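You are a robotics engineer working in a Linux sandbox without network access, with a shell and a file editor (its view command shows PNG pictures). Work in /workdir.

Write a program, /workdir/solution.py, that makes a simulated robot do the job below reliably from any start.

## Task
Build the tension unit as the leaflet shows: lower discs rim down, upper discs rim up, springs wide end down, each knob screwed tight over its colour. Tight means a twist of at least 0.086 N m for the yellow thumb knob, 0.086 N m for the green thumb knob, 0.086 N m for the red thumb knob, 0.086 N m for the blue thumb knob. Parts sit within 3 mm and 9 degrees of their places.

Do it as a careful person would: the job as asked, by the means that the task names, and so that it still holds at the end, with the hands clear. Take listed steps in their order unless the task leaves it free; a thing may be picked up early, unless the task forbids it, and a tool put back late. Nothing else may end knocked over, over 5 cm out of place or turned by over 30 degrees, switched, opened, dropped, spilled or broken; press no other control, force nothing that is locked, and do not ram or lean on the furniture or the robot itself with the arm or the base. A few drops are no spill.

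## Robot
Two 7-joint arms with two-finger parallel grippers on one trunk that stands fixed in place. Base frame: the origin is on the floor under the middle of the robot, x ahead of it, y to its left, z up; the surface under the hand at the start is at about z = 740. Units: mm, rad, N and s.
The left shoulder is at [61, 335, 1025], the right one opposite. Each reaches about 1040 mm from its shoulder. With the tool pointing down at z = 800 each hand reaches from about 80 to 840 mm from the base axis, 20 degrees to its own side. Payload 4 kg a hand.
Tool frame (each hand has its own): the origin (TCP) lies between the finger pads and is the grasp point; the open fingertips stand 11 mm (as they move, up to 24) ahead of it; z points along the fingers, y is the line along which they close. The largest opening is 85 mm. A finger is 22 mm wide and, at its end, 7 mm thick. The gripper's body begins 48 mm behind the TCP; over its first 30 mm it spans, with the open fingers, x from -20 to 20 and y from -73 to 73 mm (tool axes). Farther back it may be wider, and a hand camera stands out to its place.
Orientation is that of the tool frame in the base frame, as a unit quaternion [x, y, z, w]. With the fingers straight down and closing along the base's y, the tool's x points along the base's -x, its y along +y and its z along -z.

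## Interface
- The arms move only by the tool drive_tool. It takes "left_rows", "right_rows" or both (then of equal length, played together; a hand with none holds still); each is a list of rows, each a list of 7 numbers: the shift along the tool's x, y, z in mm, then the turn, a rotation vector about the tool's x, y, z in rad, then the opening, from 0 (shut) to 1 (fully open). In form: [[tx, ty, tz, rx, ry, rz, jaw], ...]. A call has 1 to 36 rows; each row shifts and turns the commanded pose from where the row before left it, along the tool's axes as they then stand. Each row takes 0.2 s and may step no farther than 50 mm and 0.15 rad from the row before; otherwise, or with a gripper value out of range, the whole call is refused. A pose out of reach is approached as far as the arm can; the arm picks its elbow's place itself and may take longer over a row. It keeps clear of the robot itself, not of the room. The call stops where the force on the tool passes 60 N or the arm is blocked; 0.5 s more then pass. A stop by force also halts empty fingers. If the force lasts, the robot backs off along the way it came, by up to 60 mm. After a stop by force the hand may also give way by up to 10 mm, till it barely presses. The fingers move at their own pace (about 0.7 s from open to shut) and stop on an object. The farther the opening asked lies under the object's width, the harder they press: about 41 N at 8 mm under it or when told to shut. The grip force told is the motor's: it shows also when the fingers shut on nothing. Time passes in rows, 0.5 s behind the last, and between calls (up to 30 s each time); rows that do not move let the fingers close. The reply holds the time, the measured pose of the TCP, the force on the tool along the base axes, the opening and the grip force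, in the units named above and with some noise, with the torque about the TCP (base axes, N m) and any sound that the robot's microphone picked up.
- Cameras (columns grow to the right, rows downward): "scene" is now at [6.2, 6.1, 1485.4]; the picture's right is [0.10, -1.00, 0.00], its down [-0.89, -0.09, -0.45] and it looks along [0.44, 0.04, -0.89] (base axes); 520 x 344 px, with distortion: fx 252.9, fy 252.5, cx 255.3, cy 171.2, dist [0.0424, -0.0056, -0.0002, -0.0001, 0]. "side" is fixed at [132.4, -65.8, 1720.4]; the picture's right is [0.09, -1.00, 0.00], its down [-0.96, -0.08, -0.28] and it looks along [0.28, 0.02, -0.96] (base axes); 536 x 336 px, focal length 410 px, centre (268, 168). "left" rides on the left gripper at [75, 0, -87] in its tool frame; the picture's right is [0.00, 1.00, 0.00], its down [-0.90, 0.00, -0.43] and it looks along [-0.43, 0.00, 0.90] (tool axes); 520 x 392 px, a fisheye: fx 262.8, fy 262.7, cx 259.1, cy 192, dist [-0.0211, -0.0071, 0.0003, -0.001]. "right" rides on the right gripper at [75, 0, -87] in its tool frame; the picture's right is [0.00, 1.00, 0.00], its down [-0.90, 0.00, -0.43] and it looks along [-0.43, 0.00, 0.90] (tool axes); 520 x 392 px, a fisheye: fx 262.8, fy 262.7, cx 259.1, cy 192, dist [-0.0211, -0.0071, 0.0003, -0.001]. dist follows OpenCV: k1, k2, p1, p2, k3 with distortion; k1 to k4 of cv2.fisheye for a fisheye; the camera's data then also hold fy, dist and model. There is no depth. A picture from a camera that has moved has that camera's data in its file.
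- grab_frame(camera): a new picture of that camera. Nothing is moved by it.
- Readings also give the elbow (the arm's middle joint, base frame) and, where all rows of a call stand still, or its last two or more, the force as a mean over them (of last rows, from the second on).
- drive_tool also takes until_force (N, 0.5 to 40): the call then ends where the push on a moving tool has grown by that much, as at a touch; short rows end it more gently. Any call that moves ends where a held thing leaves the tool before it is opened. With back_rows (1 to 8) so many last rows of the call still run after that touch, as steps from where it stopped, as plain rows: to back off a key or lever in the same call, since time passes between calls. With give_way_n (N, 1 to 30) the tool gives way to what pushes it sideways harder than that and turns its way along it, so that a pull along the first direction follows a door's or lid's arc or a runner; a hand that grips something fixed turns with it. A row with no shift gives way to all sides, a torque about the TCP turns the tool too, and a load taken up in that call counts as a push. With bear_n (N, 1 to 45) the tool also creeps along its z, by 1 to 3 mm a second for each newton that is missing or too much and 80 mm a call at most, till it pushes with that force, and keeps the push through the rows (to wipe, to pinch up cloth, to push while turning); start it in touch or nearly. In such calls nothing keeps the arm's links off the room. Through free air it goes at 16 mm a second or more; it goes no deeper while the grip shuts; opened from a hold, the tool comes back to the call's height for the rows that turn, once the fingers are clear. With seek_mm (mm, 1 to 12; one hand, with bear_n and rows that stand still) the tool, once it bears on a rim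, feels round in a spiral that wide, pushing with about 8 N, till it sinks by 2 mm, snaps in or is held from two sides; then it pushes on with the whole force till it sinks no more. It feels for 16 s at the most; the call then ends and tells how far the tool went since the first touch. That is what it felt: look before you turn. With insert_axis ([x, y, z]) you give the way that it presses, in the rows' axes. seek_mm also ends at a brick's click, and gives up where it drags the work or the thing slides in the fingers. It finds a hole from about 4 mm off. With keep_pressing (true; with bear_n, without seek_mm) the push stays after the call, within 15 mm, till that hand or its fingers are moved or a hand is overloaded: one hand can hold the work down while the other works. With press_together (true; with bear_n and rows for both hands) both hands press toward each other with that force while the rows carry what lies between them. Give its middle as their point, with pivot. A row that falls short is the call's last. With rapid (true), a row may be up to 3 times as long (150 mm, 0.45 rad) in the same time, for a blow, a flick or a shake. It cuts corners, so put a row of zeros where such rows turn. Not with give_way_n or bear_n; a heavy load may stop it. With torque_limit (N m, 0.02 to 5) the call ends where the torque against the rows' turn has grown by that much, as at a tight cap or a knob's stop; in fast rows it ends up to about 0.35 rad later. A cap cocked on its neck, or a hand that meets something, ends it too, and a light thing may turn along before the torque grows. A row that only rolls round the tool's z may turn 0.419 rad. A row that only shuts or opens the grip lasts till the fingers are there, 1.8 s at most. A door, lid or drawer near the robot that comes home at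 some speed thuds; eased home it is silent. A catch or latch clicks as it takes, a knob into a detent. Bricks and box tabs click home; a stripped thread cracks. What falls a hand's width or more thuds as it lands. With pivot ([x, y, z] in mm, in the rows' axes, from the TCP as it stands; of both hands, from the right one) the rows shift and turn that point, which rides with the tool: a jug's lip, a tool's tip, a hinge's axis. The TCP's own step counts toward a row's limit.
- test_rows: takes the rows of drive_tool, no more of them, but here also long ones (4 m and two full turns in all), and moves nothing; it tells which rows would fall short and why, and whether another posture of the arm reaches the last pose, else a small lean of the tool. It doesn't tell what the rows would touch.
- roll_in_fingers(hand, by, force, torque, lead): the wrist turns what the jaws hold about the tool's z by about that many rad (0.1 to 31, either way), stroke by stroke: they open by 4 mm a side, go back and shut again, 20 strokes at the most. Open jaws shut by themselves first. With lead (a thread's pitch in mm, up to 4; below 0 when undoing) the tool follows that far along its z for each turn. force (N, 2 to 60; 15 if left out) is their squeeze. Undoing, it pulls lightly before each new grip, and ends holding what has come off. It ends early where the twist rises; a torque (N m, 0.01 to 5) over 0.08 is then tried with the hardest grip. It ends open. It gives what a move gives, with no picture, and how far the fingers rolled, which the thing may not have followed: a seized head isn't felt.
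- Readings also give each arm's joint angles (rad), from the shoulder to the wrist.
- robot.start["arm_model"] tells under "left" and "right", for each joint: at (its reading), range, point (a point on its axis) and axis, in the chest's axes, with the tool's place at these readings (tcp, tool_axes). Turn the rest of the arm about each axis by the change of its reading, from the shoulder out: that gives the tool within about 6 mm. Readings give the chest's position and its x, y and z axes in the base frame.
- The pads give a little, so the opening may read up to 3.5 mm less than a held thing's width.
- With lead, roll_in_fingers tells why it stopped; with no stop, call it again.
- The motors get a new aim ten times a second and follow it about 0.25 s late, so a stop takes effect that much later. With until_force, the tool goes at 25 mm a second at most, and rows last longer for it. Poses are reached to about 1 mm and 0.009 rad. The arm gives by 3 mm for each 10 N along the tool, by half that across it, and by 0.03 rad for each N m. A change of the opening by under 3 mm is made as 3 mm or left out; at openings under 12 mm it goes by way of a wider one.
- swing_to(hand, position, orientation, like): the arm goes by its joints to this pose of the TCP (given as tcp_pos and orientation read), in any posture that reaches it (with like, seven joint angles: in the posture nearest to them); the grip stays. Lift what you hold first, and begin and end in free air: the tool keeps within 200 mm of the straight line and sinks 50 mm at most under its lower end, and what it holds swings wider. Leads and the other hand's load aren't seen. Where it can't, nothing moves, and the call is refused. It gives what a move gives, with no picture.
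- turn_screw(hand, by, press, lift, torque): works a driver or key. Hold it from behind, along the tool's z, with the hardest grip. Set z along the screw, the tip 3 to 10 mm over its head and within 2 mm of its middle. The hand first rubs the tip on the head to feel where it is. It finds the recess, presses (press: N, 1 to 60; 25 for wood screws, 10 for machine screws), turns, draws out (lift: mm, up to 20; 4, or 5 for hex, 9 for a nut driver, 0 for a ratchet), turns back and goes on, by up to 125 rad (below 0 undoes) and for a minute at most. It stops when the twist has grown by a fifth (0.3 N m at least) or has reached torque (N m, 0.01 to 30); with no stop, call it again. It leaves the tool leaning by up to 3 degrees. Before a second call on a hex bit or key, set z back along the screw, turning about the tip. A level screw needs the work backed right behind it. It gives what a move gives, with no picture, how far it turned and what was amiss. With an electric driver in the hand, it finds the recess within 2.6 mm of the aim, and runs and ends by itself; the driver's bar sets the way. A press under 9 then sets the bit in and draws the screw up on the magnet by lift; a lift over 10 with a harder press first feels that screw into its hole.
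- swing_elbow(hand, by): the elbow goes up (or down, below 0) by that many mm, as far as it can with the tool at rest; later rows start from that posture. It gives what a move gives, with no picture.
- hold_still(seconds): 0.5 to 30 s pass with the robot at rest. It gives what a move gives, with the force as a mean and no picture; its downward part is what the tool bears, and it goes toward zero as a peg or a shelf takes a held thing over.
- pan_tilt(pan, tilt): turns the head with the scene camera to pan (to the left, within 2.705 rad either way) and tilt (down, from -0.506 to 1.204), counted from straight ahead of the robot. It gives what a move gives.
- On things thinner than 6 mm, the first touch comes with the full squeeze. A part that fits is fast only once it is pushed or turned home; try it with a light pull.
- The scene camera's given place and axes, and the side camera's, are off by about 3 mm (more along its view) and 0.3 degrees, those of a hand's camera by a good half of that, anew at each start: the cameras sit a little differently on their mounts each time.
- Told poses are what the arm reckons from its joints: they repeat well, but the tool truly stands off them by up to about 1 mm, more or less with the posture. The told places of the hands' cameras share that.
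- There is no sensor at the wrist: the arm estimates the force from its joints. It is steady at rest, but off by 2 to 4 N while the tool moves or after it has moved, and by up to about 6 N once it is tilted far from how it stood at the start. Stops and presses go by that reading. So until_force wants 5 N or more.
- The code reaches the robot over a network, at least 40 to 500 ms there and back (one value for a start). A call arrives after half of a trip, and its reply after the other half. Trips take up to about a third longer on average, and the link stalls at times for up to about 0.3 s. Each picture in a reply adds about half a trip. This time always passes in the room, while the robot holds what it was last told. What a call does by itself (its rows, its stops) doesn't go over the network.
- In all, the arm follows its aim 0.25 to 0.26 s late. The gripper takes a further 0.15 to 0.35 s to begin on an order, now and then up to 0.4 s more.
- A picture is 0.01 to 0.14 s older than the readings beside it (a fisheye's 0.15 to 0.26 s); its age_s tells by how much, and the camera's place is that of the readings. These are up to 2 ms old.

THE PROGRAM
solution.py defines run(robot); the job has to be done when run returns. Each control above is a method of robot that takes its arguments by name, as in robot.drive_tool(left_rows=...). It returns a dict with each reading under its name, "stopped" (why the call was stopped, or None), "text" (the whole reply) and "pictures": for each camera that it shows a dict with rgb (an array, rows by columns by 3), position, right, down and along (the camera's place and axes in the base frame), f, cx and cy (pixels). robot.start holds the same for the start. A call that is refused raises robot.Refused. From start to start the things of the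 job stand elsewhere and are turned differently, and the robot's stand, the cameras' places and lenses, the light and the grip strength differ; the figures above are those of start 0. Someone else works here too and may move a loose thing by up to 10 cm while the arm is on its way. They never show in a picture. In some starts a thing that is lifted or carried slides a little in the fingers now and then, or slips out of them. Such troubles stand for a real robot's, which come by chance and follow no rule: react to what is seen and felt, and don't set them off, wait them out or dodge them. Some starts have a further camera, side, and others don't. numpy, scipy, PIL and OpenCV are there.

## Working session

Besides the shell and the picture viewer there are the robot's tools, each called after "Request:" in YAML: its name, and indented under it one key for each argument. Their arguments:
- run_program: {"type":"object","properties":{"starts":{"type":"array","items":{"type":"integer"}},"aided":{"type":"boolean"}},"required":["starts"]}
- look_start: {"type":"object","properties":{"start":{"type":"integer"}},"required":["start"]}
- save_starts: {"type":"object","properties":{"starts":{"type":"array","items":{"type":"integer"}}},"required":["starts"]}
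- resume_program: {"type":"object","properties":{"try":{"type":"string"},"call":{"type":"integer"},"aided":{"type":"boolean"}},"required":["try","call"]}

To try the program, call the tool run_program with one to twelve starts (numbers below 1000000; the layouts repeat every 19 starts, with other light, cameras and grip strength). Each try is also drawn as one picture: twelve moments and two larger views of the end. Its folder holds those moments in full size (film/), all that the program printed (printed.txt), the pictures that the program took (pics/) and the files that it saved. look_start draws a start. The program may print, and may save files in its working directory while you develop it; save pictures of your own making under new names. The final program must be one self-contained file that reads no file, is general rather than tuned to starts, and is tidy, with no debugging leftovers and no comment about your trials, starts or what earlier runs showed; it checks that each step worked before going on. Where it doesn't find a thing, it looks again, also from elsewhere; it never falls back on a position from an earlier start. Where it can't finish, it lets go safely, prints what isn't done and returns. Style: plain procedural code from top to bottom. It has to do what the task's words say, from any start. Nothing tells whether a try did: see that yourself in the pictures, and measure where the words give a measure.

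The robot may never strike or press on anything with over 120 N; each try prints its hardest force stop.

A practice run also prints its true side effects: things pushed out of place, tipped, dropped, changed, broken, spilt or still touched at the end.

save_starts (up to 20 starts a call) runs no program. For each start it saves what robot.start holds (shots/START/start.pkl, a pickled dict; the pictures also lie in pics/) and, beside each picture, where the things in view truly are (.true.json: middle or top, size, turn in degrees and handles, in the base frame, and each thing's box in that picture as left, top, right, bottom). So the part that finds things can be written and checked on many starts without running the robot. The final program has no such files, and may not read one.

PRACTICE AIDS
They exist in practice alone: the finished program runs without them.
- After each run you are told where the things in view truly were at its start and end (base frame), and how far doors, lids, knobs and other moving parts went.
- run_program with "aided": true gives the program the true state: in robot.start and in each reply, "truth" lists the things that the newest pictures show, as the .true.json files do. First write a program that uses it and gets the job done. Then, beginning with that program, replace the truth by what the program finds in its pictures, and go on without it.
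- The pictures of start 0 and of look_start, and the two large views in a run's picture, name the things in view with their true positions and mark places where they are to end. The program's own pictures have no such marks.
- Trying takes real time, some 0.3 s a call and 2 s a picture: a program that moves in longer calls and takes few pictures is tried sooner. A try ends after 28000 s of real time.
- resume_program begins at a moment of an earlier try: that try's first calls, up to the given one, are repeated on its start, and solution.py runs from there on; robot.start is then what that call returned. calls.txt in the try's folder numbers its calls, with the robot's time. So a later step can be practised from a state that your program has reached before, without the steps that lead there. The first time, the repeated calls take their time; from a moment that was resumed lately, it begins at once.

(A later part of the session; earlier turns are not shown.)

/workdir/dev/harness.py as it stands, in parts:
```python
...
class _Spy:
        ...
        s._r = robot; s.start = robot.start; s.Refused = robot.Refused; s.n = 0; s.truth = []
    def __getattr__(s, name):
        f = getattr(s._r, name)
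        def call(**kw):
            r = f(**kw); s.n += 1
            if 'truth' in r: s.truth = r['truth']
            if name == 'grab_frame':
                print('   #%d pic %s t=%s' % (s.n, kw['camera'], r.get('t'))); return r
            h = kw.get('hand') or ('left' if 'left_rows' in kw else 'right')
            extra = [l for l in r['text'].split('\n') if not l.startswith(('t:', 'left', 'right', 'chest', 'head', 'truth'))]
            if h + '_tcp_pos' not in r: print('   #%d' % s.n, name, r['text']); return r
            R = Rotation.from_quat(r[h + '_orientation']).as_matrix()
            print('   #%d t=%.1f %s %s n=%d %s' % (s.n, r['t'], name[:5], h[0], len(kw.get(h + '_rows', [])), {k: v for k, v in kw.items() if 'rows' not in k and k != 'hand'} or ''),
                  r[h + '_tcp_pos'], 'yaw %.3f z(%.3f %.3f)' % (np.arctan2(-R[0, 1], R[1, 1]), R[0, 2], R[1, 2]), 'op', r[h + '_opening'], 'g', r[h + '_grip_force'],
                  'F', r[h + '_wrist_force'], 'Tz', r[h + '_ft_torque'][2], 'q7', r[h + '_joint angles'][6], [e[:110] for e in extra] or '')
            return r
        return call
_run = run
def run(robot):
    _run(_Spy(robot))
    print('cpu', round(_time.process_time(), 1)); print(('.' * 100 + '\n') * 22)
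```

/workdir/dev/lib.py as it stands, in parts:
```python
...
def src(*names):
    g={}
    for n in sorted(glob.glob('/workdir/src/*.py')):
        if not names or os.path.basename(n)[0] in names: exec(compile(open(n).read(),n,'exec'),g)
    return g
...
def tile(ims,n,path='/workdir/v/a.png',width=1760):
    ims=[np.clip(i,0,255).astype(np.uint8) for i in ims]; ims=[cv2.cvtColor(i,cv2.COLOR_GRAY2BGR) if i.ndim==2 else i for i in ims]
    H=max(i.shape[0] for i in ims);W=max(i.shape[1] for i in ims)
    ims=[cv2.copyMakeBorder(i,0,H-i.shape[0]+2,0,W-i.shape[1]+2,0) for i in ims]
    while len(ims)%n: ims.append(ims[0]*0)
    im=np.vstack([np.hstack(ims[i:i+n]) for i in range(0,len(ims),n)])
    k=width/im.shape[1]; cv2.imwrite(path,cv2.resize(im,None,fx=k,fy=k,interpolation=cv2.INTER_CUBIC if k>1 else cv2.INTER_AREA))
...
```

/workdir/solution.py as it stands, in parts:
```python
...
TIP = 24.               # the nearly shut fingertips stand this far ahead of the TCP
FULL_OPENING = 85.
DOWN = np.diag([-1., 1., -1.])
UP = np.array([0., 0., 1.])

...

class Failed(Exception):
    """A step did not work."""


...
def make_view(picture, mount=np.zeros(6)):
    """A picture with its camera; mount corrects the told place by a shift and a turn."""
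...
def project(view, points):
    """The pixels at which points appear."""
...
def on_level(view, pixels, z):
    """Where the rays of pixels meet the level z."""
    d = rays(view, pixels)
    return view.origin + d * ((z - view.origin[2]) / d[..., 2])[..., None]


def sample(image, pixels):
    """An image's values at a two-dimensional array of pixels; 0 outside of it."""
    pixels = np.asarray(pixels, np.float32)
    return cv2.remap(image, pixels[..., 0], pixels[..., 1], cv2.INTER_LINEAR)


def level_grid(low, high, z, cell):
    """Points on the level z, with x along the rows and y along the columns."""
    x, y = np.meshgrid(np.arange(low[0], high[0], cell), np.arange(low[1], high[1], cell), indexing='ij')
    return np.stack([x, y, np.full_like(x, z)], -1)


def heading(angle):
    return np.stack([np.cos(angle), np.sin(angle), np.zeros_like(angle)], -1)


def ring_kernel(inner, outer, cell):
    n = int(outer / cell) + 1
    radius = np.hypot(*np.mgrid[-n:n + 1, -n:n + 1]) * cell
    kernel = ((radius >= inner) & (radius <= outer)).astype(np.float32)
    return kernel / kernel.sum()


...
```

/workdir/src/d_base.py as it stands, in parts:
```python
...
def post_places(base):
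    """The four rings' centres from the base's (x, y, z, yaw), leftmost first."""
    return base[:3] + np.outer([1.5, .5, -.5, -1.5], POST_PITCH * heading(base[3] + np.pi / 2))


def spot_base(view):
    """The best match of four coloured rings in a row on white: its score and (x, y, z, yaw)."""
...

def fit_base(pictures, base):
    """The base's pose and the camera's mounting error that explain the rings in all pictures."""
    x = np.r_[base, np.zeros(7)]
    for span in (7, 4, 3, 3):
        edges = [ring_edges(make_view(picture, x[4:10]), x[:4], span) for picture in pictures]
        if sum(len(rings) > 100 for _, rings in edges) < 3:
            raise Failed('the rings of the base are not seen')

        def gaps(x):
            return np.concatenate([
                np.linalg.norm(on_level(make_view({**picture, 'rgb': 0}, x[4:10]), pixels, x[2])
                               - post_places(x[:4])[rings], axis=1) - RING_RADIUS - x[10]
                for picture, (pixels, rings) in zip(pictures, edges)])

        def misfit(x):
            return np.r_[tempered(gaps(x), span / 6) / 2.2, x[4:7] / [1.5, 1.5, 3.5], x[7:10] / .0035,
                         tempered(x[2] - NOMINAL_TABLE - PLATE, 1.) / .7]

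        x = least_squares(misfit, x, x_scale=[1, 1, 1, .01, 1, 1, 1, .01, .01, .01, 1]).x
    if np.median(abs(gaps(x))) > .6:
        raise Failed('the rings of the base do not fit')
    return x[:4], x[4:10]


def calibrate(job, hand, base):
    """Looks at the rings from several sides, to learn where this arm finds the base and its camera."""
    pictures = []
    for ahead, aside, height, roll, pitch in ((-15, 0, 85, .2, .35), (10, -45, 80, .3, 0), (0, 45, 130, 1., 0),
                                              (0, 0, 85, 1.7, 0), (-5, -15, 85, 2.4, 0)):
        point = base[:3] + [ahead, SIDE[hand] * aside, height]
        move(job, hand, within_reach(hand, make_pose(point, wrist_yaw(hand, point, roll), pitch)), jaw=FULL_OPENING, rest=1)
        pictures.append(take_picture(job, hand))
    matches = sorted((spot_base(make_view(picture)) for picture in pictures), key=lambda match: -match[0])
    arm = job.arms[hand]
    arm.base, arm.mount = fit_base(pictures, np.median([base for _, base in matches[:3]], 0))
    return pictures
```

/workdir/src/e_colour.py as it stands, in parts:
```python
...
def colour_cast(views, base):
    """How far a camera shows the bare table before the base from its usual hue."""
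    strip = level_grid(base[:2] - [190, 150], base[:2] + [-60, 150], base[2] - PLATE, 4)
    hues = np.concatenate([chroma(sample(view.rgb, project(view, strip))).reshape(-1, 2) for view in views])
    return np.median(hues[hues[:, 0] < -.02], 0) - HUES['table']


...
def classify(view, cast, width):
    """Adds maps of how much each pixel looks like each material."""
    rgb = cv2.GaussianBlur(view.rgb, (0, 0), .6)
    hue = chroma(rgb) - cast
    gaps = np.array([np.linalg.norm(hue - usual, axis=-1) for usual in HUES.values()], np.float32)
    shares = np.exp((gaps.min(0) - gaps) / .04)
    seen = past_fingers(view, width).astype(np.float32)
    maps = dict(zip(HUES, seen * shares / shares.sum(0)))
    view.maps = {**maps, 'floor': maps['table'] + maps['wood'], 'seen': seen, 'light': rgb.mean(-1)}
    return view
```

```bash
cd /workdir && grep -v pic runs/014_start8/printed.txt | cut -c1-200 | head -60; ls runs/014_start8; ls runs/013_start0; grep -v pic runs/013_start0/printed.txt | cut -c1-330 | head -30
```

```text
base [('scene', (np.float32(1.0769477), array([726.,  90., 768.,   0.]))), ('right', (np.float32(0.9523989), array([592.  , 118.  , 768.  ,   0.21]))), ('left', (np.float32(0.8554148), array([850.  , 
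   #1 t=3.8 drive r n=14  [289.1, -590.0, 1010.1] yaw -1.449 z(0.002 0.006) op 85.2 g 0.1 F [-0.4, -1.7, -0.4] Tz -0.12 q7 2.239 
   #2 t=6.1 drive l n=7  [705.0, 94.0, 853.4] yaw -0.152 z(0.336 -0.047) op 85.2 g 0.0 F [-1.6, -0.8, -1.6] Tz 0.08 q7 2.464 
   #4 t=8.0 drive l n=4  [698.1, 62.4, 848.1] yaw -0.098 z(0.006 -0.002) op 85.2 g 0.0 F [-1.0, -0.5, -1.4] Tz 0.08 q7 2.683 
   #6 t=10.6 drive l n=8  [710.5, 141.5, 898.3] yaw 0.718 z(0.003 -0.001) op 85.2 g 0.1 F [-1.4, -0.1, -1.0] Tz -0.06 q7 2.012 
   #8 t=12.8 drive l n=6  [710.6, 97.3, 852.3] yaw 1.355 z(0.000 0.003) op 85.2 g 0.0 F [-1.5, 0.2, -0.7] Tz -0.01 q7 1.346 
   #10 t=15.2 drive l n=7  [705.4, 82.1, 853.5] yaw 2.033 z(-0.002 0.001) op 85.2 g 0.1 F [-1.8, 0.5, -1.9] Tz 0.14 q7 0.681 
CAL left [716.75  89.39 769.18  -0.  ] [ 0.61 -0.47  0.17] [ 0.16 -0.05 -0.28]
   #12 t=20.5 drive l n=18  [686.4, 144.7, 980.2] yaw -0.084 z(0.004 -0.002) op 85.2 g 0.1 F [-1.5, -1.2, -0.5] Tz 0.05 q7 2.786 
   #14 t=22.5 drive l n=5  [700.2, 294.5, 980.3] yaw 0.142 z(-0.002 -0.002) op 85.2 g 0.1 F [-1.2, -1.4, -1.9] Tz 0.11 q7 2.784 
   #16 t=24.4 drive l n=4  [609.5, 374.3, 980.4] yaw 0.279 z(-0.001 -0.004) op 85.2 g 0.1 F [-0.8, -0.6, -2.8] Tz 0.08 q7 2.697 
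   #18 t=26.7 drive l n=6  [610.5, 153.7, 979.8] yaw -0.108 z(0.000 0.002) op 85.2 g 0.0 F [-3.6, 0.5, -0.8] Tz 0.01 q7 2.669 
   #20 t=28.9 drive l n=5  [570.8, 64.8, 839.6] yaw -0.275 z(0.003 0.004) op 40.0 g 0.1 F [-1.4, 0.7, -1.2] Tz 0.1 q7 2.566 
   #22 t=31.9 drive l n=10  [571.0, 64.9, 839.6] yaw 0.823 z(-0.005 -0.004) op 40.0 g 0.0 F [-1.8, -1.3, -1.7] Tz 0.12 q7 1.625 
   #24 t=34.4 drive l n=7  [562.9, 326.9, 840.1] yaw 1.291 z(0.001 -0.002) op 40.0 g 0.0 F [-1.5, -1.4, -2.0] Tz -0.04 q7 1.665 
   #26 t=37.4 drive l n=10  [561.8, 327.2, 839.6] yaw 0.190 z(-0.004 0.002) op 40.0 g 0.0 F [-3.1, 0.2, -2.2] Tz 0.1 q7 2.559 
   #28 t=39.0 drive l n=3  [628.0, 355.3, 839.8] yaw 0.247 z(-0.004 -0.000) op 40.0 g 0.1 F [-2.2, -0.1, 0.4] Tz 0.11 q7 2.615 
   #30 t=42.1 drive l n=10  [628.2, 355.0, 840.5] yaw 1.347 z(0.003 0.002) op 40.0 g 0.0 F [-1.6, -0.9, -1.5] Tz 0.04 q7 1.665 
   #32 t=43.8 drive l n=3  [677.2, 336.9, 840.3] yaw 1.310 z(-0.002 -0.001) op 40.0 g 0.1 F [-1.6, -0.9, -0.8] Tz -0.15 q7 1.695 
   #34 t=46.8 drive l n=10  [676.8, 337.3, 840.4] yaw 0.212 z(0.004 -0.004) op 40.0 g 0.0 F [-1.9, 0.0, -1.5] Tz 0.0 q7 2.679 
   #36 t=48.5 drive l n=3  [707.4, 271.7, 840.2] yaw 0.108 z(-0.000 0.004) op 40.0 g 0.1 F [-1.5, -0.8, -1.0] Tz 0.15 q7 2.714 
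   #38 t=51.5 drive l n=10  [707.3, 271.5, 839.6] yaw 1.208 z(-0.001 0.002) op 40.0 g 0.1 F [-1.4, 0.0, -0.7] Tz 0.04 q7 1.707 
   #40 t=53.4 drive l n=2  [706.2, 272.0, 900.2] yaw 1.208 z(0.002 0.001) op 85.2 g 0.1 F [-2.8, -0.2, -1.5] Tz 0.05 q7 1.723 
   #41 t=57.6 drive l n=14  [290.0, 589.4, 1009.7] yaw 1.445 z(-0.002 -0.001) op 85.2 g 0.1 F [-2.4, -0.4, -0.2] Tz 0.15 q7 2.512 
   #42 t=61.4 drive r n=15  [638.3, -17.8, 966.2] yaw 0.172 z(-0.003 -0.006) op 85.2 g 0.1 F [1.6, -0.4, 0.3] Tz -0.17 q7 2.564 
   #43 t=63.3 drive r n=5  [704.5, 93.0, 852.1] yaw 0.384 z(0.320 0.128) op 85.2 g 0.2 F [-0.7, -2.5, -0.7] Tz -0.02 q7 2.51 
   #45 t=65.2 drive r n=4  [623.6, 65.0, 848.0] yaw 0.311 z(0.001 -0.004) op 85.2 g 0.0 F [1.3, -1.7, -0.2] Tz -0.12 q7 2.569 
   #47 t=67.8 drive r n=8  [646.5, 6.6, 897.3] yaw -0.478 z(0.002 0.001) op 85.2 g 0.0 F [-0.5, -0.4, 0.2] Tz -0.11 q7 1.881 
   #49 t=70.2 drive r n=7  [639.8, 42.6, 852.3] yaw -1.129 z(-0.005 -0.004) op 85.2 g 0.1 F [0.3, -0.5, -1.7] Tz -0.01 q7 1.211 
   #51 t=72.6 drive r n=7  [631.6, 53.3, 852.7] yaw -1.815 z(-0.002 -0.001) op 85.2 g 0.1 F [-0.3, -0.5, 0.2] Tz -0.08 q7 0.527 
CAL right [716.43  89.47 766.28  -0.  ] [-0.45 -0.17 -1.93] [0.18 0.14 0.01]
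   #53 t=78.0 drive r n=18  [607.6, 24.9, 981.0] yaw 0.376 z(0.001 0.006) op 85.2 g 0.1 F [0.1, -0.8, -1.2] Tz -0.19 q7 2.67 
   #55 t=80.0 drive r n=5  [629.4, -126.4, 980.0] yaw 0.144 z(0.000 0.000) op 85.2 g 0.0 F [-0.8, -1.6, -1.2] Tz -0.07 q7 2.541 
   #57 t=81.6 drive r n=3  [687.3, -162.7, 979.7] yaw 0.060 z(-0.000 0.002) op 85.2 g 0.0 F [0.3, 0.1, -0.7] Tz -0.04 q7 2.667 
   #59 t=83.6 drive r n=5  [606.0, -98.6, 840.4] yaw 0.196 z(-0.001 -0.006) op 39.6 g 0.1 F [0.7, -1.0, -0.7] Tz -0.08 q7 2.403 
   #61 t=86.6 drive r n=10  [606.7, -98.9, 839.7] yaw -0.900 z(0.002 -0.001) op 39.6 g 0.0 F [1.2, -0.9, -1.2] Tz -0.07 q7 1.401 
   #63 t=88.3 drive r n=3  [657.5, -101.8, 839.7] yaw -0.932 z(0.001 0.002) op 39.6 g 0.2 F [1.7, -1.2, -0.1] Tz -0.21 q7 1.484 
   #65 t=91.5 drive r n=10  [658.2, -102.1, 839.5] yaw 0.162 z(-0.002 0.006) op 39.6 g 0.0 F [1.9, -0.9, -1.5] Tz 0.04 q7 2.519 
   #67 t=93.6 drive r n=5  [632.2, 60.0, 839.7] yaw 0.401 z(0.004 -0.001) op 39.6 g 0.0 F [0.7, -1.1, -0.7] Tz -0.12 q7 2.681 
   #69 t=96.6 drive r n=10  [632.8, 60.5, 840.3] yaw -0.698 z(-0.003 -0.001) op 39.6 g 0.0 F [0.0, -1.9, -0.4] Tz -0.12 q7 1.614 
   #71 t=99.0 drive r n=6  [544.5, -136.7, 840.0] yaw -0.923 z(-0.003 -0.001) op 39.6 g 0.1 F [1.0, -1.3, -0.3] Tz 0.0 q7 1.265 
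   #73 t=102.1 drive r n=10  [545.2, -137.4, 840.0] yaw 0.180 z(-0.002 0.002) op 39.6 g 0.0 F [1.7, -0.7, -0.2] Tz -0.1 q7 2.239 
   #75 t=104.2 drive r n=5  [707.2, -78.6, 840.5] yaw 0.170 z(0.002 -0.002) op 39.6 g 0.0 F [0.1, -0.4, 0.3] Tz -0.15 q7 2.672 
   #77 t=107.2 drive r n=10  [707.1, -79.1, 840.1] yaw -0.931 z(-0.000 -0.004) op 39.6 g 0.1 F [0.1, -0.9, -0.4] Tz -0.12 q7 1.593 
   #79 t=109.1 drive r n=3  [656.1, -151.9, 840.1] yaw -1.012 z(0.001 0.002) op 39.6 g 0.0 F [1.5, -1.4, -1.4] Tz -0.1 q7 1.381 
   #81 t=112.1 drive r n=10  [655.9, -152.0, 839.7] yaw 0.094 z(0.004 0.006) op 39.6 g 0.0 F [-0.3, -2.0, -1.1] Tz -0.14 q7 2.426 
   #83 t=114.0 drive r n=2  [655.4, -151.5, 900.5] yaw 0.090 z(0.002 -0.002) op 85.2 g 0.0 F [0.0, -0.4, -2.0] Tz -0.12 q7 2.464 
REFUSED row 1 steps farther than a row can; nothing moved
   #84 t=115.3 drive r n=1  [656.0, -151.8, 901.2] yaw -0.313 z(-0.001 -0.006) op 85.2 g 0.0 F [0.8, -0.5, -0.4] Tz -0.1 q7 2.155 
   #85 test_rows right hand would fall short: row 1, 2 (row 1: joint 7 at its end (1 is at the shoulder); short by 1.0 mm and 1.885 rad; another posture of the arm reaches the last pose)
cpu 3.3
....................................................................................................
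....................................................................................................
....................................................................................................
....................................................................................................
....................................................................................................
....................................................................................................
....................................................................................................
....................................................................................................
....................................................................................................
calls.txt
film
film.png
log.json
pics
printed.txt
solution.py
calls.txt
film
film.png
pics
printed.txt
shots.pkl
solution.py
up right [516.9  13.1 833. ] dcmd [ 0.3 -0.1  0. ] [0. 0. 0.] t 397.9 F [-2.2, -3.0, 1.4] T [0.36, -0.3, 0.0] op 23.9 40.1 None []
over right [517.8  16.  830.8] dcmd [ 0.72  0.   -0.2 ] [0. 0. 0.] t 398.9 F [-0.8, -3.8, -0.3] T [0.39, -0.19, 0.01] op 23.9 40.9 None []
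   seek right [518.2  17.  828.7] dcmd [ 1.12  1.   -2.3 ] [-20.04   9.98  11.96] t 416.2 F [-3.3, -12.5, 13.0] T [0.12, -0.04, 0.0] op 23.9 41.0 None ['the right tool went since the first touch: [0.5, 1.0, 0.0]']
SEEK [0.72 0.   0.8 ] -> [ 1.12  1.   -1.3 ] 17.30000000000001
up right [518.3  17.  828.8] dcmd [ 0.1  0.  -4.2] [-20.03  13.98   9.97] t 417.1 F [-1.0, -9.6, 3.0] T [-0.05, -0.03, 0.06] op 23.9 40.9 None []
over right [518.3  17.  828.8] dcmd [-0.78  1.   -2.2 ] [-2.01 -0.03 -1.99] t 418.1 F [-0.2, -8.7, -0.1] T [-0.09, -0.03, 0.06] op 23.9 40.5 None []
   seek right [517.6  16.2 828.7] dcmd [-1.48  0.2  -2.3 ] [ 24.07 -25.99 -13.89] t 427.4 F [1.7, -2.8, 0.0] T [0.26, 0.04, 0.15] op 23.9 41.2 stopped in row 2 (right hand): it sank and bears again, or is held from two sides; the commanded pose is now the measured one ['the right tool went since the first touch: [-0.9, -0.7, 0.1
SEEK [ 1.22  1.   -1.2 ] -> [ 0.52  0.2  -1.3 ] 9.299999999999955
up right [517.5  16.5 832.8] dcmd [-0.1  0.3 -0.2] [ 24.08 -25.97 -11.89] t 428.3 F [-0.3, -1.8, -0.8] T [0.1, -0.11, 0.03] op 23.9 41.1 None []
over right [516.3  18.7 831. ] dcmd [-0.78  0.2   0.  ] [ 24.07 -25.99 -13.89] t 429.4 F [-0.2, -2.0, 0.7] T [0.09, -0.13, 0.06] op 23.9 40.7 None []
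   seek right [518.6  15.7 828.1] dcmd [ 1.52 -2.8  -2.9 ] [ 40.08 -27.91 -13.94] t 439.0 F [-0.5, -3.6, 2.1] T [0.31, -0.21, 0.08] op 23.9 41.2 stopped in row 2 (right hand): it sank and bears again, or is held from two sides; the commanded pose is now the measured one ['the right tool went since the first touch: [1.9, -3.0, -1
SEEK [-0.78  2.7   1.  ] -> [ 1.52 -0.3  -1.9 ] 9.600000000000023
up right [518.7  16.7 834.9] dcmd [0.1 1.  1.9] [ 44.09 -29.89 -13.93] t 439.8 F [-0.3, -1.4, 2.5] T [0.09, -0.07, 0.03] op 23.9 41.0 None []
over right [514.5  17.6 831. ] dcmd [-0.08  0.6   0.  ] [ 40.08 -27.91 -13.94] t 440.9 F [0.2, -2.9, 1.7] T [0.37, -0.12, 0.02] op 23.9 40.8 None []
   seek right [518.6  15.6 827.9] dcmd [ 4.02 -1.4  -3.1 ] [ 52.09 -27.83 -11.98] t 452.5 F [-1.7, -1.5, 1.5] T [0.27, -0.27, 0.12] op 23.9 40.7 stopped in row 2 (right hand): it sank and bears again, or is held from two sides; the commanded pose is now the measured one ['the right tool went since the first touch: [3.5, -2.2, -1
SEEK [-2.58  1.6   1.  ] -> [ 1.52 -0.4  -2.1 ] 11.600000000000023
up right [518.7  16.  834.4] dcmd [0.1 0.4 1.4] [ 56.09 -29.81 -11.98] t 453.3 F [1.4, -1.3, 3.0] T [0.08, 0.08, 0.08] op 23.9 41.0 None []
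over right [519.4  12.9 830.4] dcmd [-0.18 -0.6  -0.6 ] [ 54.08 -25.82 -12.01] t 454.4 F [0.2, -1.1, 0.0] T [0.04, -0.01, 0.01] op 23.9 40.5 None []
   seek right [518.5  15.6 827.5] dcmd [-1.08  2.1  -3.5 ] [ 48.08 -23.82  -8.  ] t 463.6 F [0.5, -2.5, 1.3] T [0.23, -0.02, 0.0] op 23.9 40.6 stopped in row 2 (right hand): it sank and bears again, or is held from two sides; the commanded pose is now the measured one ['the right tool went since the first touch: [-1.4, 2.4, -1.8
SEEK [ 2.32 -3.1   0.4 ] -> [ 1.42 -0.4  -2.5 ] 9.200000000000045
up right [518.8  16.  833.9] dcmd [0.3 0.4 0.9] [ 50.09 -25.81  -7.99] t 464.5 F [0.7, -2.9, 2.0] T [0.44, -0.02, -0.01] op 23.9 40.5 None []
over right [516.   12.6 830.3] dcmd [-0.08  0.1  -0.7 ] [ 48.08 -23.82  -8.  ] t 465.6 F [0.6, -2.1, 1.1] T [0.2, -0.01, -0.04] op 23.9 40.7 None []
   seek right [518.1  15.7 827.5] dcmd [ 2.02  3.2  -3.5 ] [ 42.1  -19.79  -0.01] t 474.4 F [0.5, -2.4, 0.0] T [0.25, -0.18, 0.09] op 23.9 41.0 stopped in row 2 (right hand): it sank and bears again, or is held from two sides; the commanded pose is now the measured one ['the right tool went since the first touch: [2.0, 2.8, -1.5
SEEK [-1.08 -3.4   0.3 ] -> [ 1.02 -0.3  -2.5 ] 8.799999999999955
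up right [518.7  15.9 833.8] dcmd [0.6 0.2 0.8] [ 44.11 -21.78   0.  ] t 475.3 F [1.7, -2.4, 2.1] T [0.14, 0.29, 0.05] op 23.9 40.7 None []
over right [518.3  16.7 830.4] dcmd [ 0.02 -0.5  -0.6 ] [ 40.08 -17.81  -2.02] t 476.3 F [-0.9, -1.4, 1.1] T [0.07, -0.21, -0.02] op 23.9 40.7 None []
   seek right [518.   16.  826.5] dcmd [-0.28 -1.2  -4.5 ] [ 24.11 -27.93  -5.87] t 493.8 F [4.4, 0.5, 4.5] T [-0.1, -0.17, 0.1] op 23.9 40.9 None ['the right tool went since the first touch: [-0.3, 0.3, -0.5]']
SEEK [1.22 0.7  0.4 ] -> [ 0.92  0.   -3.5 ] 17.5
up right [518.   15.9 826.5] dcmd [  0.   -0.1 -11.5] [ 30.16 -29.83   2.12] t 495.1 F [10.2, 6.8, -13.9] T [0.13, -0.23, 0.12] op 23.9 41.2 None []
```

```bash
cd /workdir && cat > src/a_head.py <<'E'
"""Builds the thread tension unit: eyelet bar, lower discs, upper discs, springs, thumb knobs.

Lengths are in mm and angles in rad, in the robot's base frame. A hand pose is the array
(x, y, z, yaw, lean x, lean y): the downward tool is turned by yaw about the vertical, then
its fingers are swung along the level vector lean.
"""
from types import SimpleNamespace

import cv2
import numpy as np
from scipy.optimize import least_squares
from scipy.spatial.transform import Rotation

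# The robot.
HANDS = ('left', 'right')
SIDE = {'left': 1, 'right': -1}
SHOULDER = {'left': np.array([61., 333., 1025.]), 'right': np.array([61., -333., 1025.])}
WRIST = 309.5           # from the TCP back to the wrist's centre
REACH = 722.            # from the shoulder to the wrist's centre, with some bend left
LAST_JOINT = 2.92       # how far the wrist's roll is used, either way
TIP = 24.               # the nearly shut fingertips stand this far ahead of the TCP
FULL_OPENING = 85.
CAMERA = np.array([75., 0., -87.])
CAMERA_AXES = np.array([[0., 1., 0.], [-.9, 0., -.43], [-.43, 0., .9]])
DOWN = np.diag([-1., 1., -1.])
UP = np.array([0., 0., 1.])

# The unit; heights are above the table.
NOMINAL_TABLE = 740.
TRAY, PLATE, PIN_TOP, POST_TOP = 8., 28., 42., 64.5
POST_PITCH, RING_RADIUS, PINS_BEHIND = 52., 19.4, 29.
BAR_LENGTH, BAR_HOLE = 190., 52.
HOVER = 90.             # at this height the gripper and its load clear everything on the table
CELL = 2.               # of the maps of the table

# Per shape: its width and height, how far past its middle the fingertips reach, and the opening
# with which they come. A profile lists radii along the axis, from the wide end to the narrow one.
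SHAPES = {
    'bar': SimpleNamespace(width=12., height=10., depth=3., jaw=26.),
    'disc': SimpleNamespace(width=24.6, height=5., depth=6., jaw=36., profile=((12.3, -1), (12.3, 1))),
    'spring': SimpleNamespace(width=15., height=18., depth=7., jaw=27., profile=((7., -8.7), (5., 8.7))),
    'knob': SimpleNamespace(width=25., height=18., depth=6.5, jaw=38., profile=((12.75, -9), (10.5, 9)))}
KNOBS = ('yellow', 'green', 'red', 'blue')
SHAPES.update({colour: SHAPES['knob'] for colour in KNOBS})
HUES = {'table': (-.155, -.1), 'bench': (-.11, .14), 'wood': (.21, -.34), 'metal': (.02, 0.),
        'yellow': (.08, -.74), 'green': (-.46, -.34), 'red': (.7, -.06), 'blue': (-.25, .42)}


class Failed(Exception):
    """A step did not work."""


E
cat > src/c_move.py <<'E'
# ---------------------------------------------------------------- arms

def swing(lean):
    return Rotation.from_rotvec([lean[1], -lean[0], 0]).as_matrix()


def tool_axes(pose):
    c, s = np.cos(pose[3]), np.sin(pose[3])
    return swing(pose[4:]) @ [[c, -s, 0], [s, c, 0], [0, 0, 1]] @ DOWN


def make_pose(point, yaw, pitch=0.):
    """A pose whose fingers are swung away from the hand camera's side by pitch."""
    return np.array([*point, yaw, pitch * np.cos(yaw), pitch * np.sin(yaw)], float)


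def shifted(pose, by):
    return pose + [*by, 0, 0, 0]


def at_height(pose, z):
    return shifted(pose, (z - pose[2]) * UP)


def azimuth(hand, point):
    return np.arctan2(point[1] - SHOULDER[hand][1], point[0] - SHOULDER[hand][0])


def wrist_yaw(hand, point, roll):
    """The yaw with the wrist rolled that far (0 to 2 pi) from the end of its range."""
    return azimuth(hand, point) + SIDE[hand] * roll


def stretch(hand, pose):
    """How far the wrist's centre is from the shoulder."""
    return np.linalg.norm(pose[:3] - WRIST * tool_axes(pose)[:, 2] - SHOULDER[hand])


def within_reach(hand, pose):
    """The pose, leant outward until the arm reaches it; past a modest lean it is drawn in."""
    outward = heading(azimuth(hand, pose))
    while stretch(hand, pose) > REACH:
        pose = pose + (np.r_[0, 0, 0, 0, .02 * outward[:2]] if pose[4:] @ outward[:2] < .3 else np.r_[-5 * outward, 0, 0, 0])
    return pose


def measured(job, hand):
    """The TCP's place and axes as last read."""
    return (np.array(job.reading[hand + '_tcp_pos'], float),
            Rotation.from_quat(job.reading[hand + '_orientation']).as_matrix())


def opening(job, hand):
    return job.reading[hand + '_opening']


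def last_joint(job, hand):
    """The wrist's roll, counted clockwise from above."""
    return SIDE[hand] * job.reading[hand + '_joint angles'][6]


def adopt_measured(job, hand):
    """Takes the measured pose as the commanded one, as the robot does after a stop."""
    arm = job.arms[hand]
    arm.place, arm.axes = measured(job, hand)
    fingers = arm.axes[:, 2]
    lean = fingers[:2] / np.sinc(np.arccos(np.clip(-fingers[2], -1, 1)) / np.pi)
    across = swing(lean).T @ arm.axes[:, 1]
    rough = wrist_yaw(hand, arm.place, 2.8) - last_joint(job, hand)
    yaw = rough + (np.arctan2(-across[0], across[1]) - rough + np.pi) % (2 * np.pi) - np.pi
    arm.pose = np.r_[arm.place, yaw, lean]


def drive(job, hand, rows, **options):
    """Plays rows of six numbers with the present jaw; returns why they stopped, if they did."""
    jaw = job.arms[hand].jaw / FULL_OPENING
    rows = [[float(v) for v in row] + [jaw] for row in rows]
    for first in range(0, len(rows), 36):
        job.reading = job.robot.drive_tool(**{hand + '_rows': rows[first:first + 36]}, **options)
        if job.reading['stopped']:
            break
    return job.reading['stopped']


def rows_through(arm, poses, step, turn):
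    """Rows along straight lines through poses, with a still row at each corner."""
    rows, place, axes = [], arm.place, arm.axes
    for start, goal in zip([arm.pose, *poses], poses):
        change = goal - start
        count = int(np.ceil(max(np.linalg.norm(change[:3]) / step, np.linalg.norm(change[3:]) / turn)))
        if count or goal is poses[-1]:
            for pose in np.linspace(start, goal, max(count, 1) + 1)[1:]:
                turned = tool_axes(pose)
                rows.append([*(pose[:3] - place) @ axes, *Rotation.from_matrix(axes.T @ turned).as_rotvec()])
                place, axes = pose[:3], turned
            rows.append([0] * 6)
    return rows[:-1]


def move(job, hand, *poses, jaw=None, step=45., rest=0, **options):
    """Moves through poses; returns whether the last one was reached."""
    arm = job.arms[hand]
    if jaw is not None:
        arm.jaw = jaw
    stopped = drive(job, hand, rows_through(arm, poses, step, .125) + [[0] * 6] * rest, **options)
    place, axes = measured(job, hand)
    arm.pose = poses[-1]
    slack = place - arm.pose[:3]
    turn = Rotation.from_matrix(axes @ tool_axes(arm.pose).T).as_rotvec()
    if stopped or np.linalg.norm(slack) > 4 or np.linalg.norm(turn) > .03:
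        adopt_measured(job, hand)
        return False
    arm.place = arm.pose[:3] + .35 * slack
    arm.axes = Rotation.from_rotvec(.35 * turn).as_matrix() @ tool_axes(arm.pose)
    return True


def can_follow(job, hand, poses):
    """Whether the arm has the joints' range to go through poses."""
    rows = [[float(v) for v in row] + [1] for row in rows_through(job.arms[hand], poses, 300, 1.)]
    return 'fall short' not in job.robot.test_rows(**{hand + '_rows': rows})['text']


def set_jaw(job, hand, width):
    job.arms[hand].jaw = width
    drive(job, hand, [[0] * 6])


def gripper_points(width):
    """Points on the outside of the fingers, the body, the wrist and the camera, in the tool's frame."""
    half = width / 2
    slices = ((11, half + 1, TIP), (11, half + 7, TIP), (11, half + 10, 5), (13, half + 22, -15),
              (18, half + 36, -32), (20, 73, -48), (36, 55, -85))
    points = [(x * sx, y * sy, z) for x, y, z in slices for sx in (-1, 0, 1) for sy in (-1, 1)]
    points += [48 * spoke + z * UP for spoke in heading(np.arange(8) * np.pi / 4) for z in (-140, -200, -260)]
    points += [CAMERA + [x, y, z] for x, z in ((-18, 8), (20, 8), (30, -25)) for y in (-25, 25)]
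    return np.array(points)


def lowest(pose):
    """The level of the gripper's lowest point."""
    return pose[2] + (gripper_points(40) @ tool_axes(pose)[2]).min()


def over(job, pose):
    """The pose, raised if need be so that the gripper clears everything on the table."""
    return shifted(pose, max(job.table + HOVER - lowest(pose), 0) * UP)


def way_to(job, hand, goal):
    """Poses that lead over everything to above a goal, and round the leaflets behind the base."""
    start, goal = over(job, job.arms[hand].pose), over(job, goal)
    way = [start, goal]
    if np.linalg.norm(goal[:2] - start[:2]) > 80 or abs(goal[3] - start[3]) > .5:
        way[1:1] = [shifted(pose, [min(job.base[0] + 5 - pose[0], 0), 0, 0]) for pose in way]
    if np.linalg.norm(start[4:]) + np.linalg.norm(goal[4:]) > .5:
        way.insert(len(way) // 2, over(job, (way[len(way) // 2 - 1] + way[len(way) // 2]) / 2))
    return [within_reach(hand, pose) for pose in way]


def travel(job, hand, goal, **options):
    return move(job, hand, *way_to(job, hand, goal), **options)


def park(job, hand):
    """Lifts a hand and takes it to its own side, out of the other one's way."""
    place = np.array([290., SIDE[hand] * 590., job.table + 270])
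    if np.linalg.norm(job.arms[hand].pose[:3] - place) > 20:
        travel(job, hand, make_pose(place, wrist_yaw(hand, place, .6)))


def change_to(job, hand):
    """Makes a hand the working one: the other one leaves, and this one comes before the base."""
    park(job, 'left' if hand == 'right' else 'right')


def take_picture(job, hand):
    return job.robot.grab_frame(camera=hand)['pictures'][hand]


E
python - <<'E'
p='/workdir/src/d_base.py'
s=open(p).read()
s=s[:s.index('def calibrate')]
open(p,'w').write(s)
p='/workdir/src/e_colour.py'
s=open(p).read()
s=s.replace("    view.maps = {**maps, 'floor': maps['table'] + maps['wood'], 'seen': seen, 'light': rgb.mean(-1)}\n    return view\n",
"    maps['table'] += maps.pop('bench')\n    view.maps = {**maps, 'floor': maps['table'] + maps['wood'], 'seen': seen, 'light': rgb.mean(-1)}\n    return view\n\n\n")
open(p,'w').write(s)
E
cat > src/f_find.py <<'E'
# ---------------------------------------------------------------- finding parts

def top_view(views, grid, name):
    """A map's values at the points of a grid, as a mean in which near views count most."""
    total, weights = 0, 1e-9
    for view in views:
        pixels = project(view, grid)
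        weight = sample(view.maps['seen'], pixels) * (200 / np.linalg.norm(grid - view.origin, axis=-1)) ** 6
        total, weights = total + weight * sample(view.maps[name], pixels), weights + weight
    return (total / weights).astype(np.float32)


def ring_mean(image, inner, outer):
    return cv2.filter2D(image, -1, ring_kernel(inner, outer, CELL))


def spot_round(views, kind, low, high, table):
    """Likely places of a kind of round part between two corners: its material with bare floor round it."""
    grid = level_grid(low, high, table + (19 if kind == 'disc' else 12), CELL)
    inner, outer, clear = {'disc': (6, 10.5, 16), 'spring': (0, 4.5, 12)}.get(kind, (0, 9, 17))
    floor, wood, seen, light = (top_view(views, grid, name) for name in ('floor', 'wood', 'seen', 'light'))
    around = ring_mean(seen, clear, clear + 5) + .05
    score = ring_mean(top_view(views, grid, kind if kind in KNOBS else 'metal'), inner, outer)
    score *= ring_mean(floor, clear, clear + 5) / around
    if kind == 'spring':
        score *= np.clip(4 - 4 * ring_mean(light, 0, outer) * around / (ring_mean(light, clear, clear + 5) + 1), 0, 1)
    peaks = (score == cv2.dilate(score, np.ones((11, 11)))) & (score > (.62 if kind == 'disc' else .4))
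    wood = ring_mean(wood, clear, clear + 5) / around
    return [SimpleNamespace(kind=kind, place=grid[i, j], axis=None, score=score[i, j], on_tray=wood[i, j] > .4)
            for i, j in np.argwhere(peaks)]


def spot_bar(views, low, high, table):
    """The likeliest place of the bar between two corners: a strip of metal with bare floor on both sides."""
    grid = level_grid(np.subtract(low, 100), np.add(high, 100), table + SHAPES['bar'].height, CELL)
    metal, floor, seen = (top_view(views, grid, name) for name in ('metal', 'floor', 'seen'))
    offsets = np.moveaxis(np.mgrid[-55:56, -55:56], 0, -1) * CELL
    best = SimpleNamespace(score=0)
    for yaw in np.radians(np.arange(0, 180, 3)):
        along, across = abs(offsets @ heading(yaw)[:2]), abs(offsets @ heading(yaw + np.pi / 2)[:2])
        strip = (along < BAR_LENGTH / 2 - 3) & (across < 4.5)
        border = (along < BAR_LENGTH / 2 + 14) & (across < 16) & ((along > BAR_LENGTH / 2 + 4) | (across > 11))
        strip, border = (mask.astype(np.float32) / mask.sum() for mask in (strip, border))
        score = cv2.filter2D(metal + .6 * (1 - seen), -1, strip) * cv2.filter2D(floor + .6 * (1 - seen), -1, border)
        score = score[50:-50, 50:-50]
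        if score.max() > best.score:
            place = grid[50:, 50:][np.unravel_index(score.argmax(), score.shape)] - UP * SHAPES['bar'].height / 2
            best = SimpleNamespace(kind='bar', place=place, axis=None, yaw=yaw, score=score.max(), on_tray=False)
    return [best] if best.score > .55 else []


def spot(job, views, kind, low, high):
    """Likely places of a kind of loose part between two corners."""
    found = spot_bar(views, low, high, job.table) if kind == 'bar' else spot_round(views, kind, low, high, job.table)
    return [part for part in found if not any(apart(part, other) < 15 for other in job.foreign)]


def apart(part, other):
    return np.linalg.norm(part.place[:2] - other.place[:2])


E
cat > src/g_fit.py <<'E'
def outline_points(kind, centre, axis):
    """Points on the circles that bound a round part."""
    across = np.linalg.svd(axis[None])[2][1:]
    spokes = heading(np.linspace(0, 2 * np.pi, 20, endpoint=False))[:, :2] @ across
    return np.concatenate([centre + along * axis + radius * spokes for radius, along in SHAPES[kind].profile])


def fit_outline(views, kind, place, table):
    """The centre and axis with which a round part best covers its material in the views, and the misfit."""
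    normals = heading(np.linspace(0, 2 * np.pi, 24, endpoint=False))[:, :2].T
    windows = []
    for view in views:
        size = (20 if kind == 'spring' else 24) * view.focal[0] / np.linalg.norm(place - view.origin)
        steps = np.arange(-size, size, 1.5)
        pixels = np.stack(np.meshgrid(steps, steps), -1) + project(view, place)
        seen = sample(view.maps['seen'], pixels) > .99
        share = sample(view.maps[kind if kind in KNOBS else 'metal'], pixels)
        if kind == 'disc':
            share = cv2.morphologyEx(share, cv2.MORPH_CLOSE, np.uint8(ring_kernel(0, 4.5, 1) > 0))
        windows.append((view, pixels[seen] @ normals, share[seen]))

    def misfit(x, turn):
        points = outline_points(kind, x[:3], turn @ swing(x[3:5]) @ UP)
        gaps = [np.clip(.5 + x[5] - (reach - (project(view, points) @ normals).max(0)).max(1) / 2, 0, 1) - share
                for view, reach, share in windows]
        return np.concatenate(gaps + [[x[5], min(points[:, 2].min() - table, 0) / 2]])

    starts = [[0, 0]] if kind == 'disc' else [[0, 0], [np.pi, 0], *(np.pi / 2 * heading(np.arange(6) * np.pi / 3))]
    fits = [(least_squares(misfit, np.r_[place, 0, 0, 0], args=(turn,), x_scale=[1, 1, 1, .1, .1, .3], ftol=1e-3,
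                           max_nfev=20), turn) for turn in map(swing, starts)]
    fit, turn = min(fits, key=lambda pair: pair[0].cost)
    return fit.x[:3], turn @ swing(fit.x[3:5]) @ UP, 2 * fit.cost / (sum(share.sum() for _, _, share in windows) + 1)


def rim_contrast(views, centre, axis):
    """How much brighter a disc's edge is than the band within it: a rim that stands up shows so."""
    spokes = (outline_points('disc', np.zeros(3), axis)[:20] + axis) / SHAPES['disc'].profile[0][0]
    rings = centre + spokes[:, None] * np.array([10., 10.5, 11.5, 12.])[:, None]
    blue = np.log(np.concatenate([sample(view.rgb, project(view, rings))[..., 2] for view in views]) + 4)
    return np.median(blue[:, 2:].mean(1) - blue[:, :2].mean(1))


def measure_round(views, part, table):
    """Sets a round part's place and axis from close views; returns whether it looks as it should."""
    place, axis, misfit = fit_outline(views, part.kind, part.place, table)
    if abs(axis[2]) > np.cos(.25 if part.kind == 'disc' else .15):
        axis = np.sign(axis[2]) * UP
    if part.kind == 'disc':
        contrast = rim_contrast(views, place, axis)
        print('   rim', contrast)
        axis = axis * np.sign(axis[2]) * (-1 if contrast > -.06 else 1)
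        place = place + 1.8 * axis
    print('   fit', part.kind, place, axis, 'misfit %.3f' % misfit, 'moved', place - part.place)
    part.place, part.axis = place, axis
    return misfit < .3 and table - 2 < place[2] < table + 55


def find_hole(view, place, yaw):
    """The pixel of the darkest dot on the bar near a place, and how dark it is."""
    along, across = np.meshgrid(np.arange(-16, 16.1, .25), np.arange(-8, 8.1, .25), indexing='ij')
    pixels = project(view, place + along[..., None] * heading(yaw) + across[..., None] * heading(yaw + np.pi / 2))
    light = cv2.GaussianBlur(sample(view.maps['light'], pixels), (0, 0), 4)
    flanks = np.minimum.reduce([np.roll(light, 22, 0), np.roll(light, -22, 0), np.roll(light, 17, 1), np.roll(light, -17, 1)])
    darkness = ((flanks - light) / (flanks + 10) * (sample(view.maps['seen'], pixels) > .99))[22:-22, 17:-17]
    index = np.unravel_index(darkness.argmax(), darkness.shape)
    return pixels[22:, 17:][index], darkness[index]


def measure_bar(views, part, table):
    """Sets the bar's place, yaw and upward axis from its two holes; returns whether they were seen."""
    holes = []
    for end in (-1, 1):
        guess = part.place + end * BAR_HOLE * heading(part.yaw) + UP * SHAPES['bar'].height / 2
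        dots = [(view, *find_hole(view, guess, part.yaw)) for view in views]
        print('   holes', [(round(float(d), 2), on_level(v, p, guess[2])) for v, p, d in dots])
        dots = [(view, pixel) for view, pixel, darkness in dots if darkness > .15]
        if not dots:
            return False
        holes.append(least_squares(lambda x: np.concatenate(
            [project(view, x) - pixel for view, pixel in dots] + [[(x[2] - guess[2]) / 20]]), guess).x)
    holes = np.array(holes)
    print('   bar', holes.ravel(), np.linalg.norm(holes[1] - holes[0]))
    along = holes[1] - holes[0]
    part.yaw = np.arctan2(along[1], along[0])
    slope = along[2] / np.linalg.norm(along)
    part.axis = UP if abs(slope) < .06 else UP * np.sqrt(1 - slope ** 2) - slope * heading(part.yaw)
    part.place = holes.mean(0) - part.axis * SHAPES['bar'].height / 2
    return abs(np.linalg.norm(along) - 2 * BAR_HOLE) < 3


E
cat > src/h_survey.py <<'E'
# ---------------------------------------------------------------- looking over the table

def look(job, hand):
    arm = job.arms[hand]
    return classify(make_view(take_picture(job, hand), arm.mount), arm.cast, opening(job, hand))


def photograph(job, hand, stations):
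    """Pictures from stations given as (ahead of the base, aside, height, roll, pitch)."""
    pictures = []
    for ahead, aside, height, roll, pitch in stations:
        point = np.array([job.base[0] + ahead, job.base[1] + SIDE[hand] * aside, job.table + height])
        travel(job, hand, make_pose(point, wrist_yaw(hand, point, roll), pitch), jaw=FULL_OPENING, rest=1)
        pictures.append(take_picture(job, hand))
    return pictures


def find_base(job):
    """A first place for the base: from the pictures at the start, else by turning the head."""
    pictures = list(job.robot.start['pictures'].values())
    for pan in (.3, 0., .6, -.3, None):
        score, base = max((spot_base(make_view(picture)) for picture in pictures), key=lambda match: match[0])
        if score > 1:
            return base
        if pan is not None:
            job.robot.pan_tilt(pan=pan, tilt=1.)
            pictures = [take_picture(job, 'scene')]
    raise Failed('the base is not found')


def calibrate(job, hand):
    """Learns where this arm finds the base and its own camera; returns its views of the table."""
    change_to(job, hand)
    arm = job.arms[hand]
    pictures = photograph(job, hand, CLOSE_STATIONS + WIDE_STATIONS[hand])
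    matches = sorted((spot_base(make_view(picture)) for picture in pictures[:4]), key=lambda match: -match[0])
    arm.base, arm.mount = fit_base(pictures, np.median([base for _, base in matches[:3]], 0))
    print('CAL', hand, arm.base, np.degrees(arm.base[3]), arm.mount[:3], np.degrees(arm.mount[3:]))
    views = [make_view(picture, arm.mount) for picture in pictures]
    arm.cast = colour_cast(views, arm.base)
    return [classify(view, arm.cast, FULL_OPENING) for view in views]


def ring_colours(views, base):
    """The colour round each post, leftmost first."""
    rings = post_places(base)[:, None] + 14 * heading(np.linspace(0, 2 * np.pi, 24))
    shares = [top_view(views, rings, colour).mean(1) for colour in KNOBS]
    colours = [KNOBS[index] for index in np.argmax(shares, 0)]
    if len(set(colours)) < 4:
        raise Failed('the colours of the rings are not clear')
    return colours


def map_floor(job, views, centre, radius):
    """Notes, near a centre, where the views show the bare table, a tray or some thing."""
    def best(name, level):
        return np.max([sample(view.maps[name], project(view, job.grid + level * UP)) for view in views], 0)

    fresh = (best('seen', 0) > .99) & (np.linalg.norm(job.grid[..., :2] - centre[:2], axis=-1) < radius)
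    job.relief[fresh] = np.where(best('table', 0) > .5, 0, np.where(best('wood', TRAY) > .5, TRAY, 25))[fresh]


def map_tall_things(job):
    """Heights of the base and of the large things, which behind the base are leaflets that lean back."""
    local = (job.grid - job.base[:3]) @ np.array([heading(job.base[3]), heading(job.base[3] + np.pi / 2)]).T
    ahead, aside = local[..., 0], abs(local[..., 1])
    near_base = (abs(ahead - 5) < 50) & (aside < 145)
    large = cv2.morphologyEx(np.uint8((job.relief > TRAY) & ~near_base), cv2.MORPH_OPEN, np.ones((18, 18)))
    tall = 60. * large
    for row in range(1, len(tall)):
        if ahead[row].mean() > 55:
            tall[row] = large[row] * np.clip(tall[row - 1] + 2.2 * CELL, 20, 270)
    tall[(abs(ahead - 5) < 38) & (aside < 114)] = PLATE
    tall[(abs(ahead - PINS_BEHIND) < 7) & (aside < BAR_LENGTH / 2)] = PLATE + 20
    for post in post_places(job.base):
        tall[np.linalg.norm(job.grid[..., :2] - post[:2], axis=-1) < 13] = POST_TOP + 12
    return tall


def list_parts(job, views, kinds):
    corners = job.grid[0, 0], job.grid[-1, -1]
    return [part for kind in kinds for part in spot(job, views, kind, corners[0][:2], corners[1][:2])]


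def survey(job):
    """Finds the base, the parts and what stands in the way; sets aside what only looks like a part."""
    job.base = find_base(job)
    views = []
    for hand in ('right', 'left'):
        views += calibrate(job, hand)
        job.base = job.arms[hand].base
    job.table = np.mean([arm.base[2] for arm in job.arms.values()]) - PLATE
    job.colours = ring_colours(views, job.base)
    job.grid = level_grid(job.base[:2] - [260, 420], job.base[:2] + [300, 480], job.table, CELL)
    job.relief = np.zeros(job.grid.shape[:2])
    map_floor(job, views, job.base, np.inf)
    job.tall = map_tall_things(job)
    job.parts = list_parts(job, views, ('bar', 'disc', 'spring') + KNOBS)
    for kind in ('disc', 'spring'):
        alike = [part for part in job.parts if part.kind == kind]
        trayed = [part for part in alike if part.on_tray]
        job.foreign += [part for part in alike if trayed and len(alike) > (8 if kind == 'disc' else 4) and
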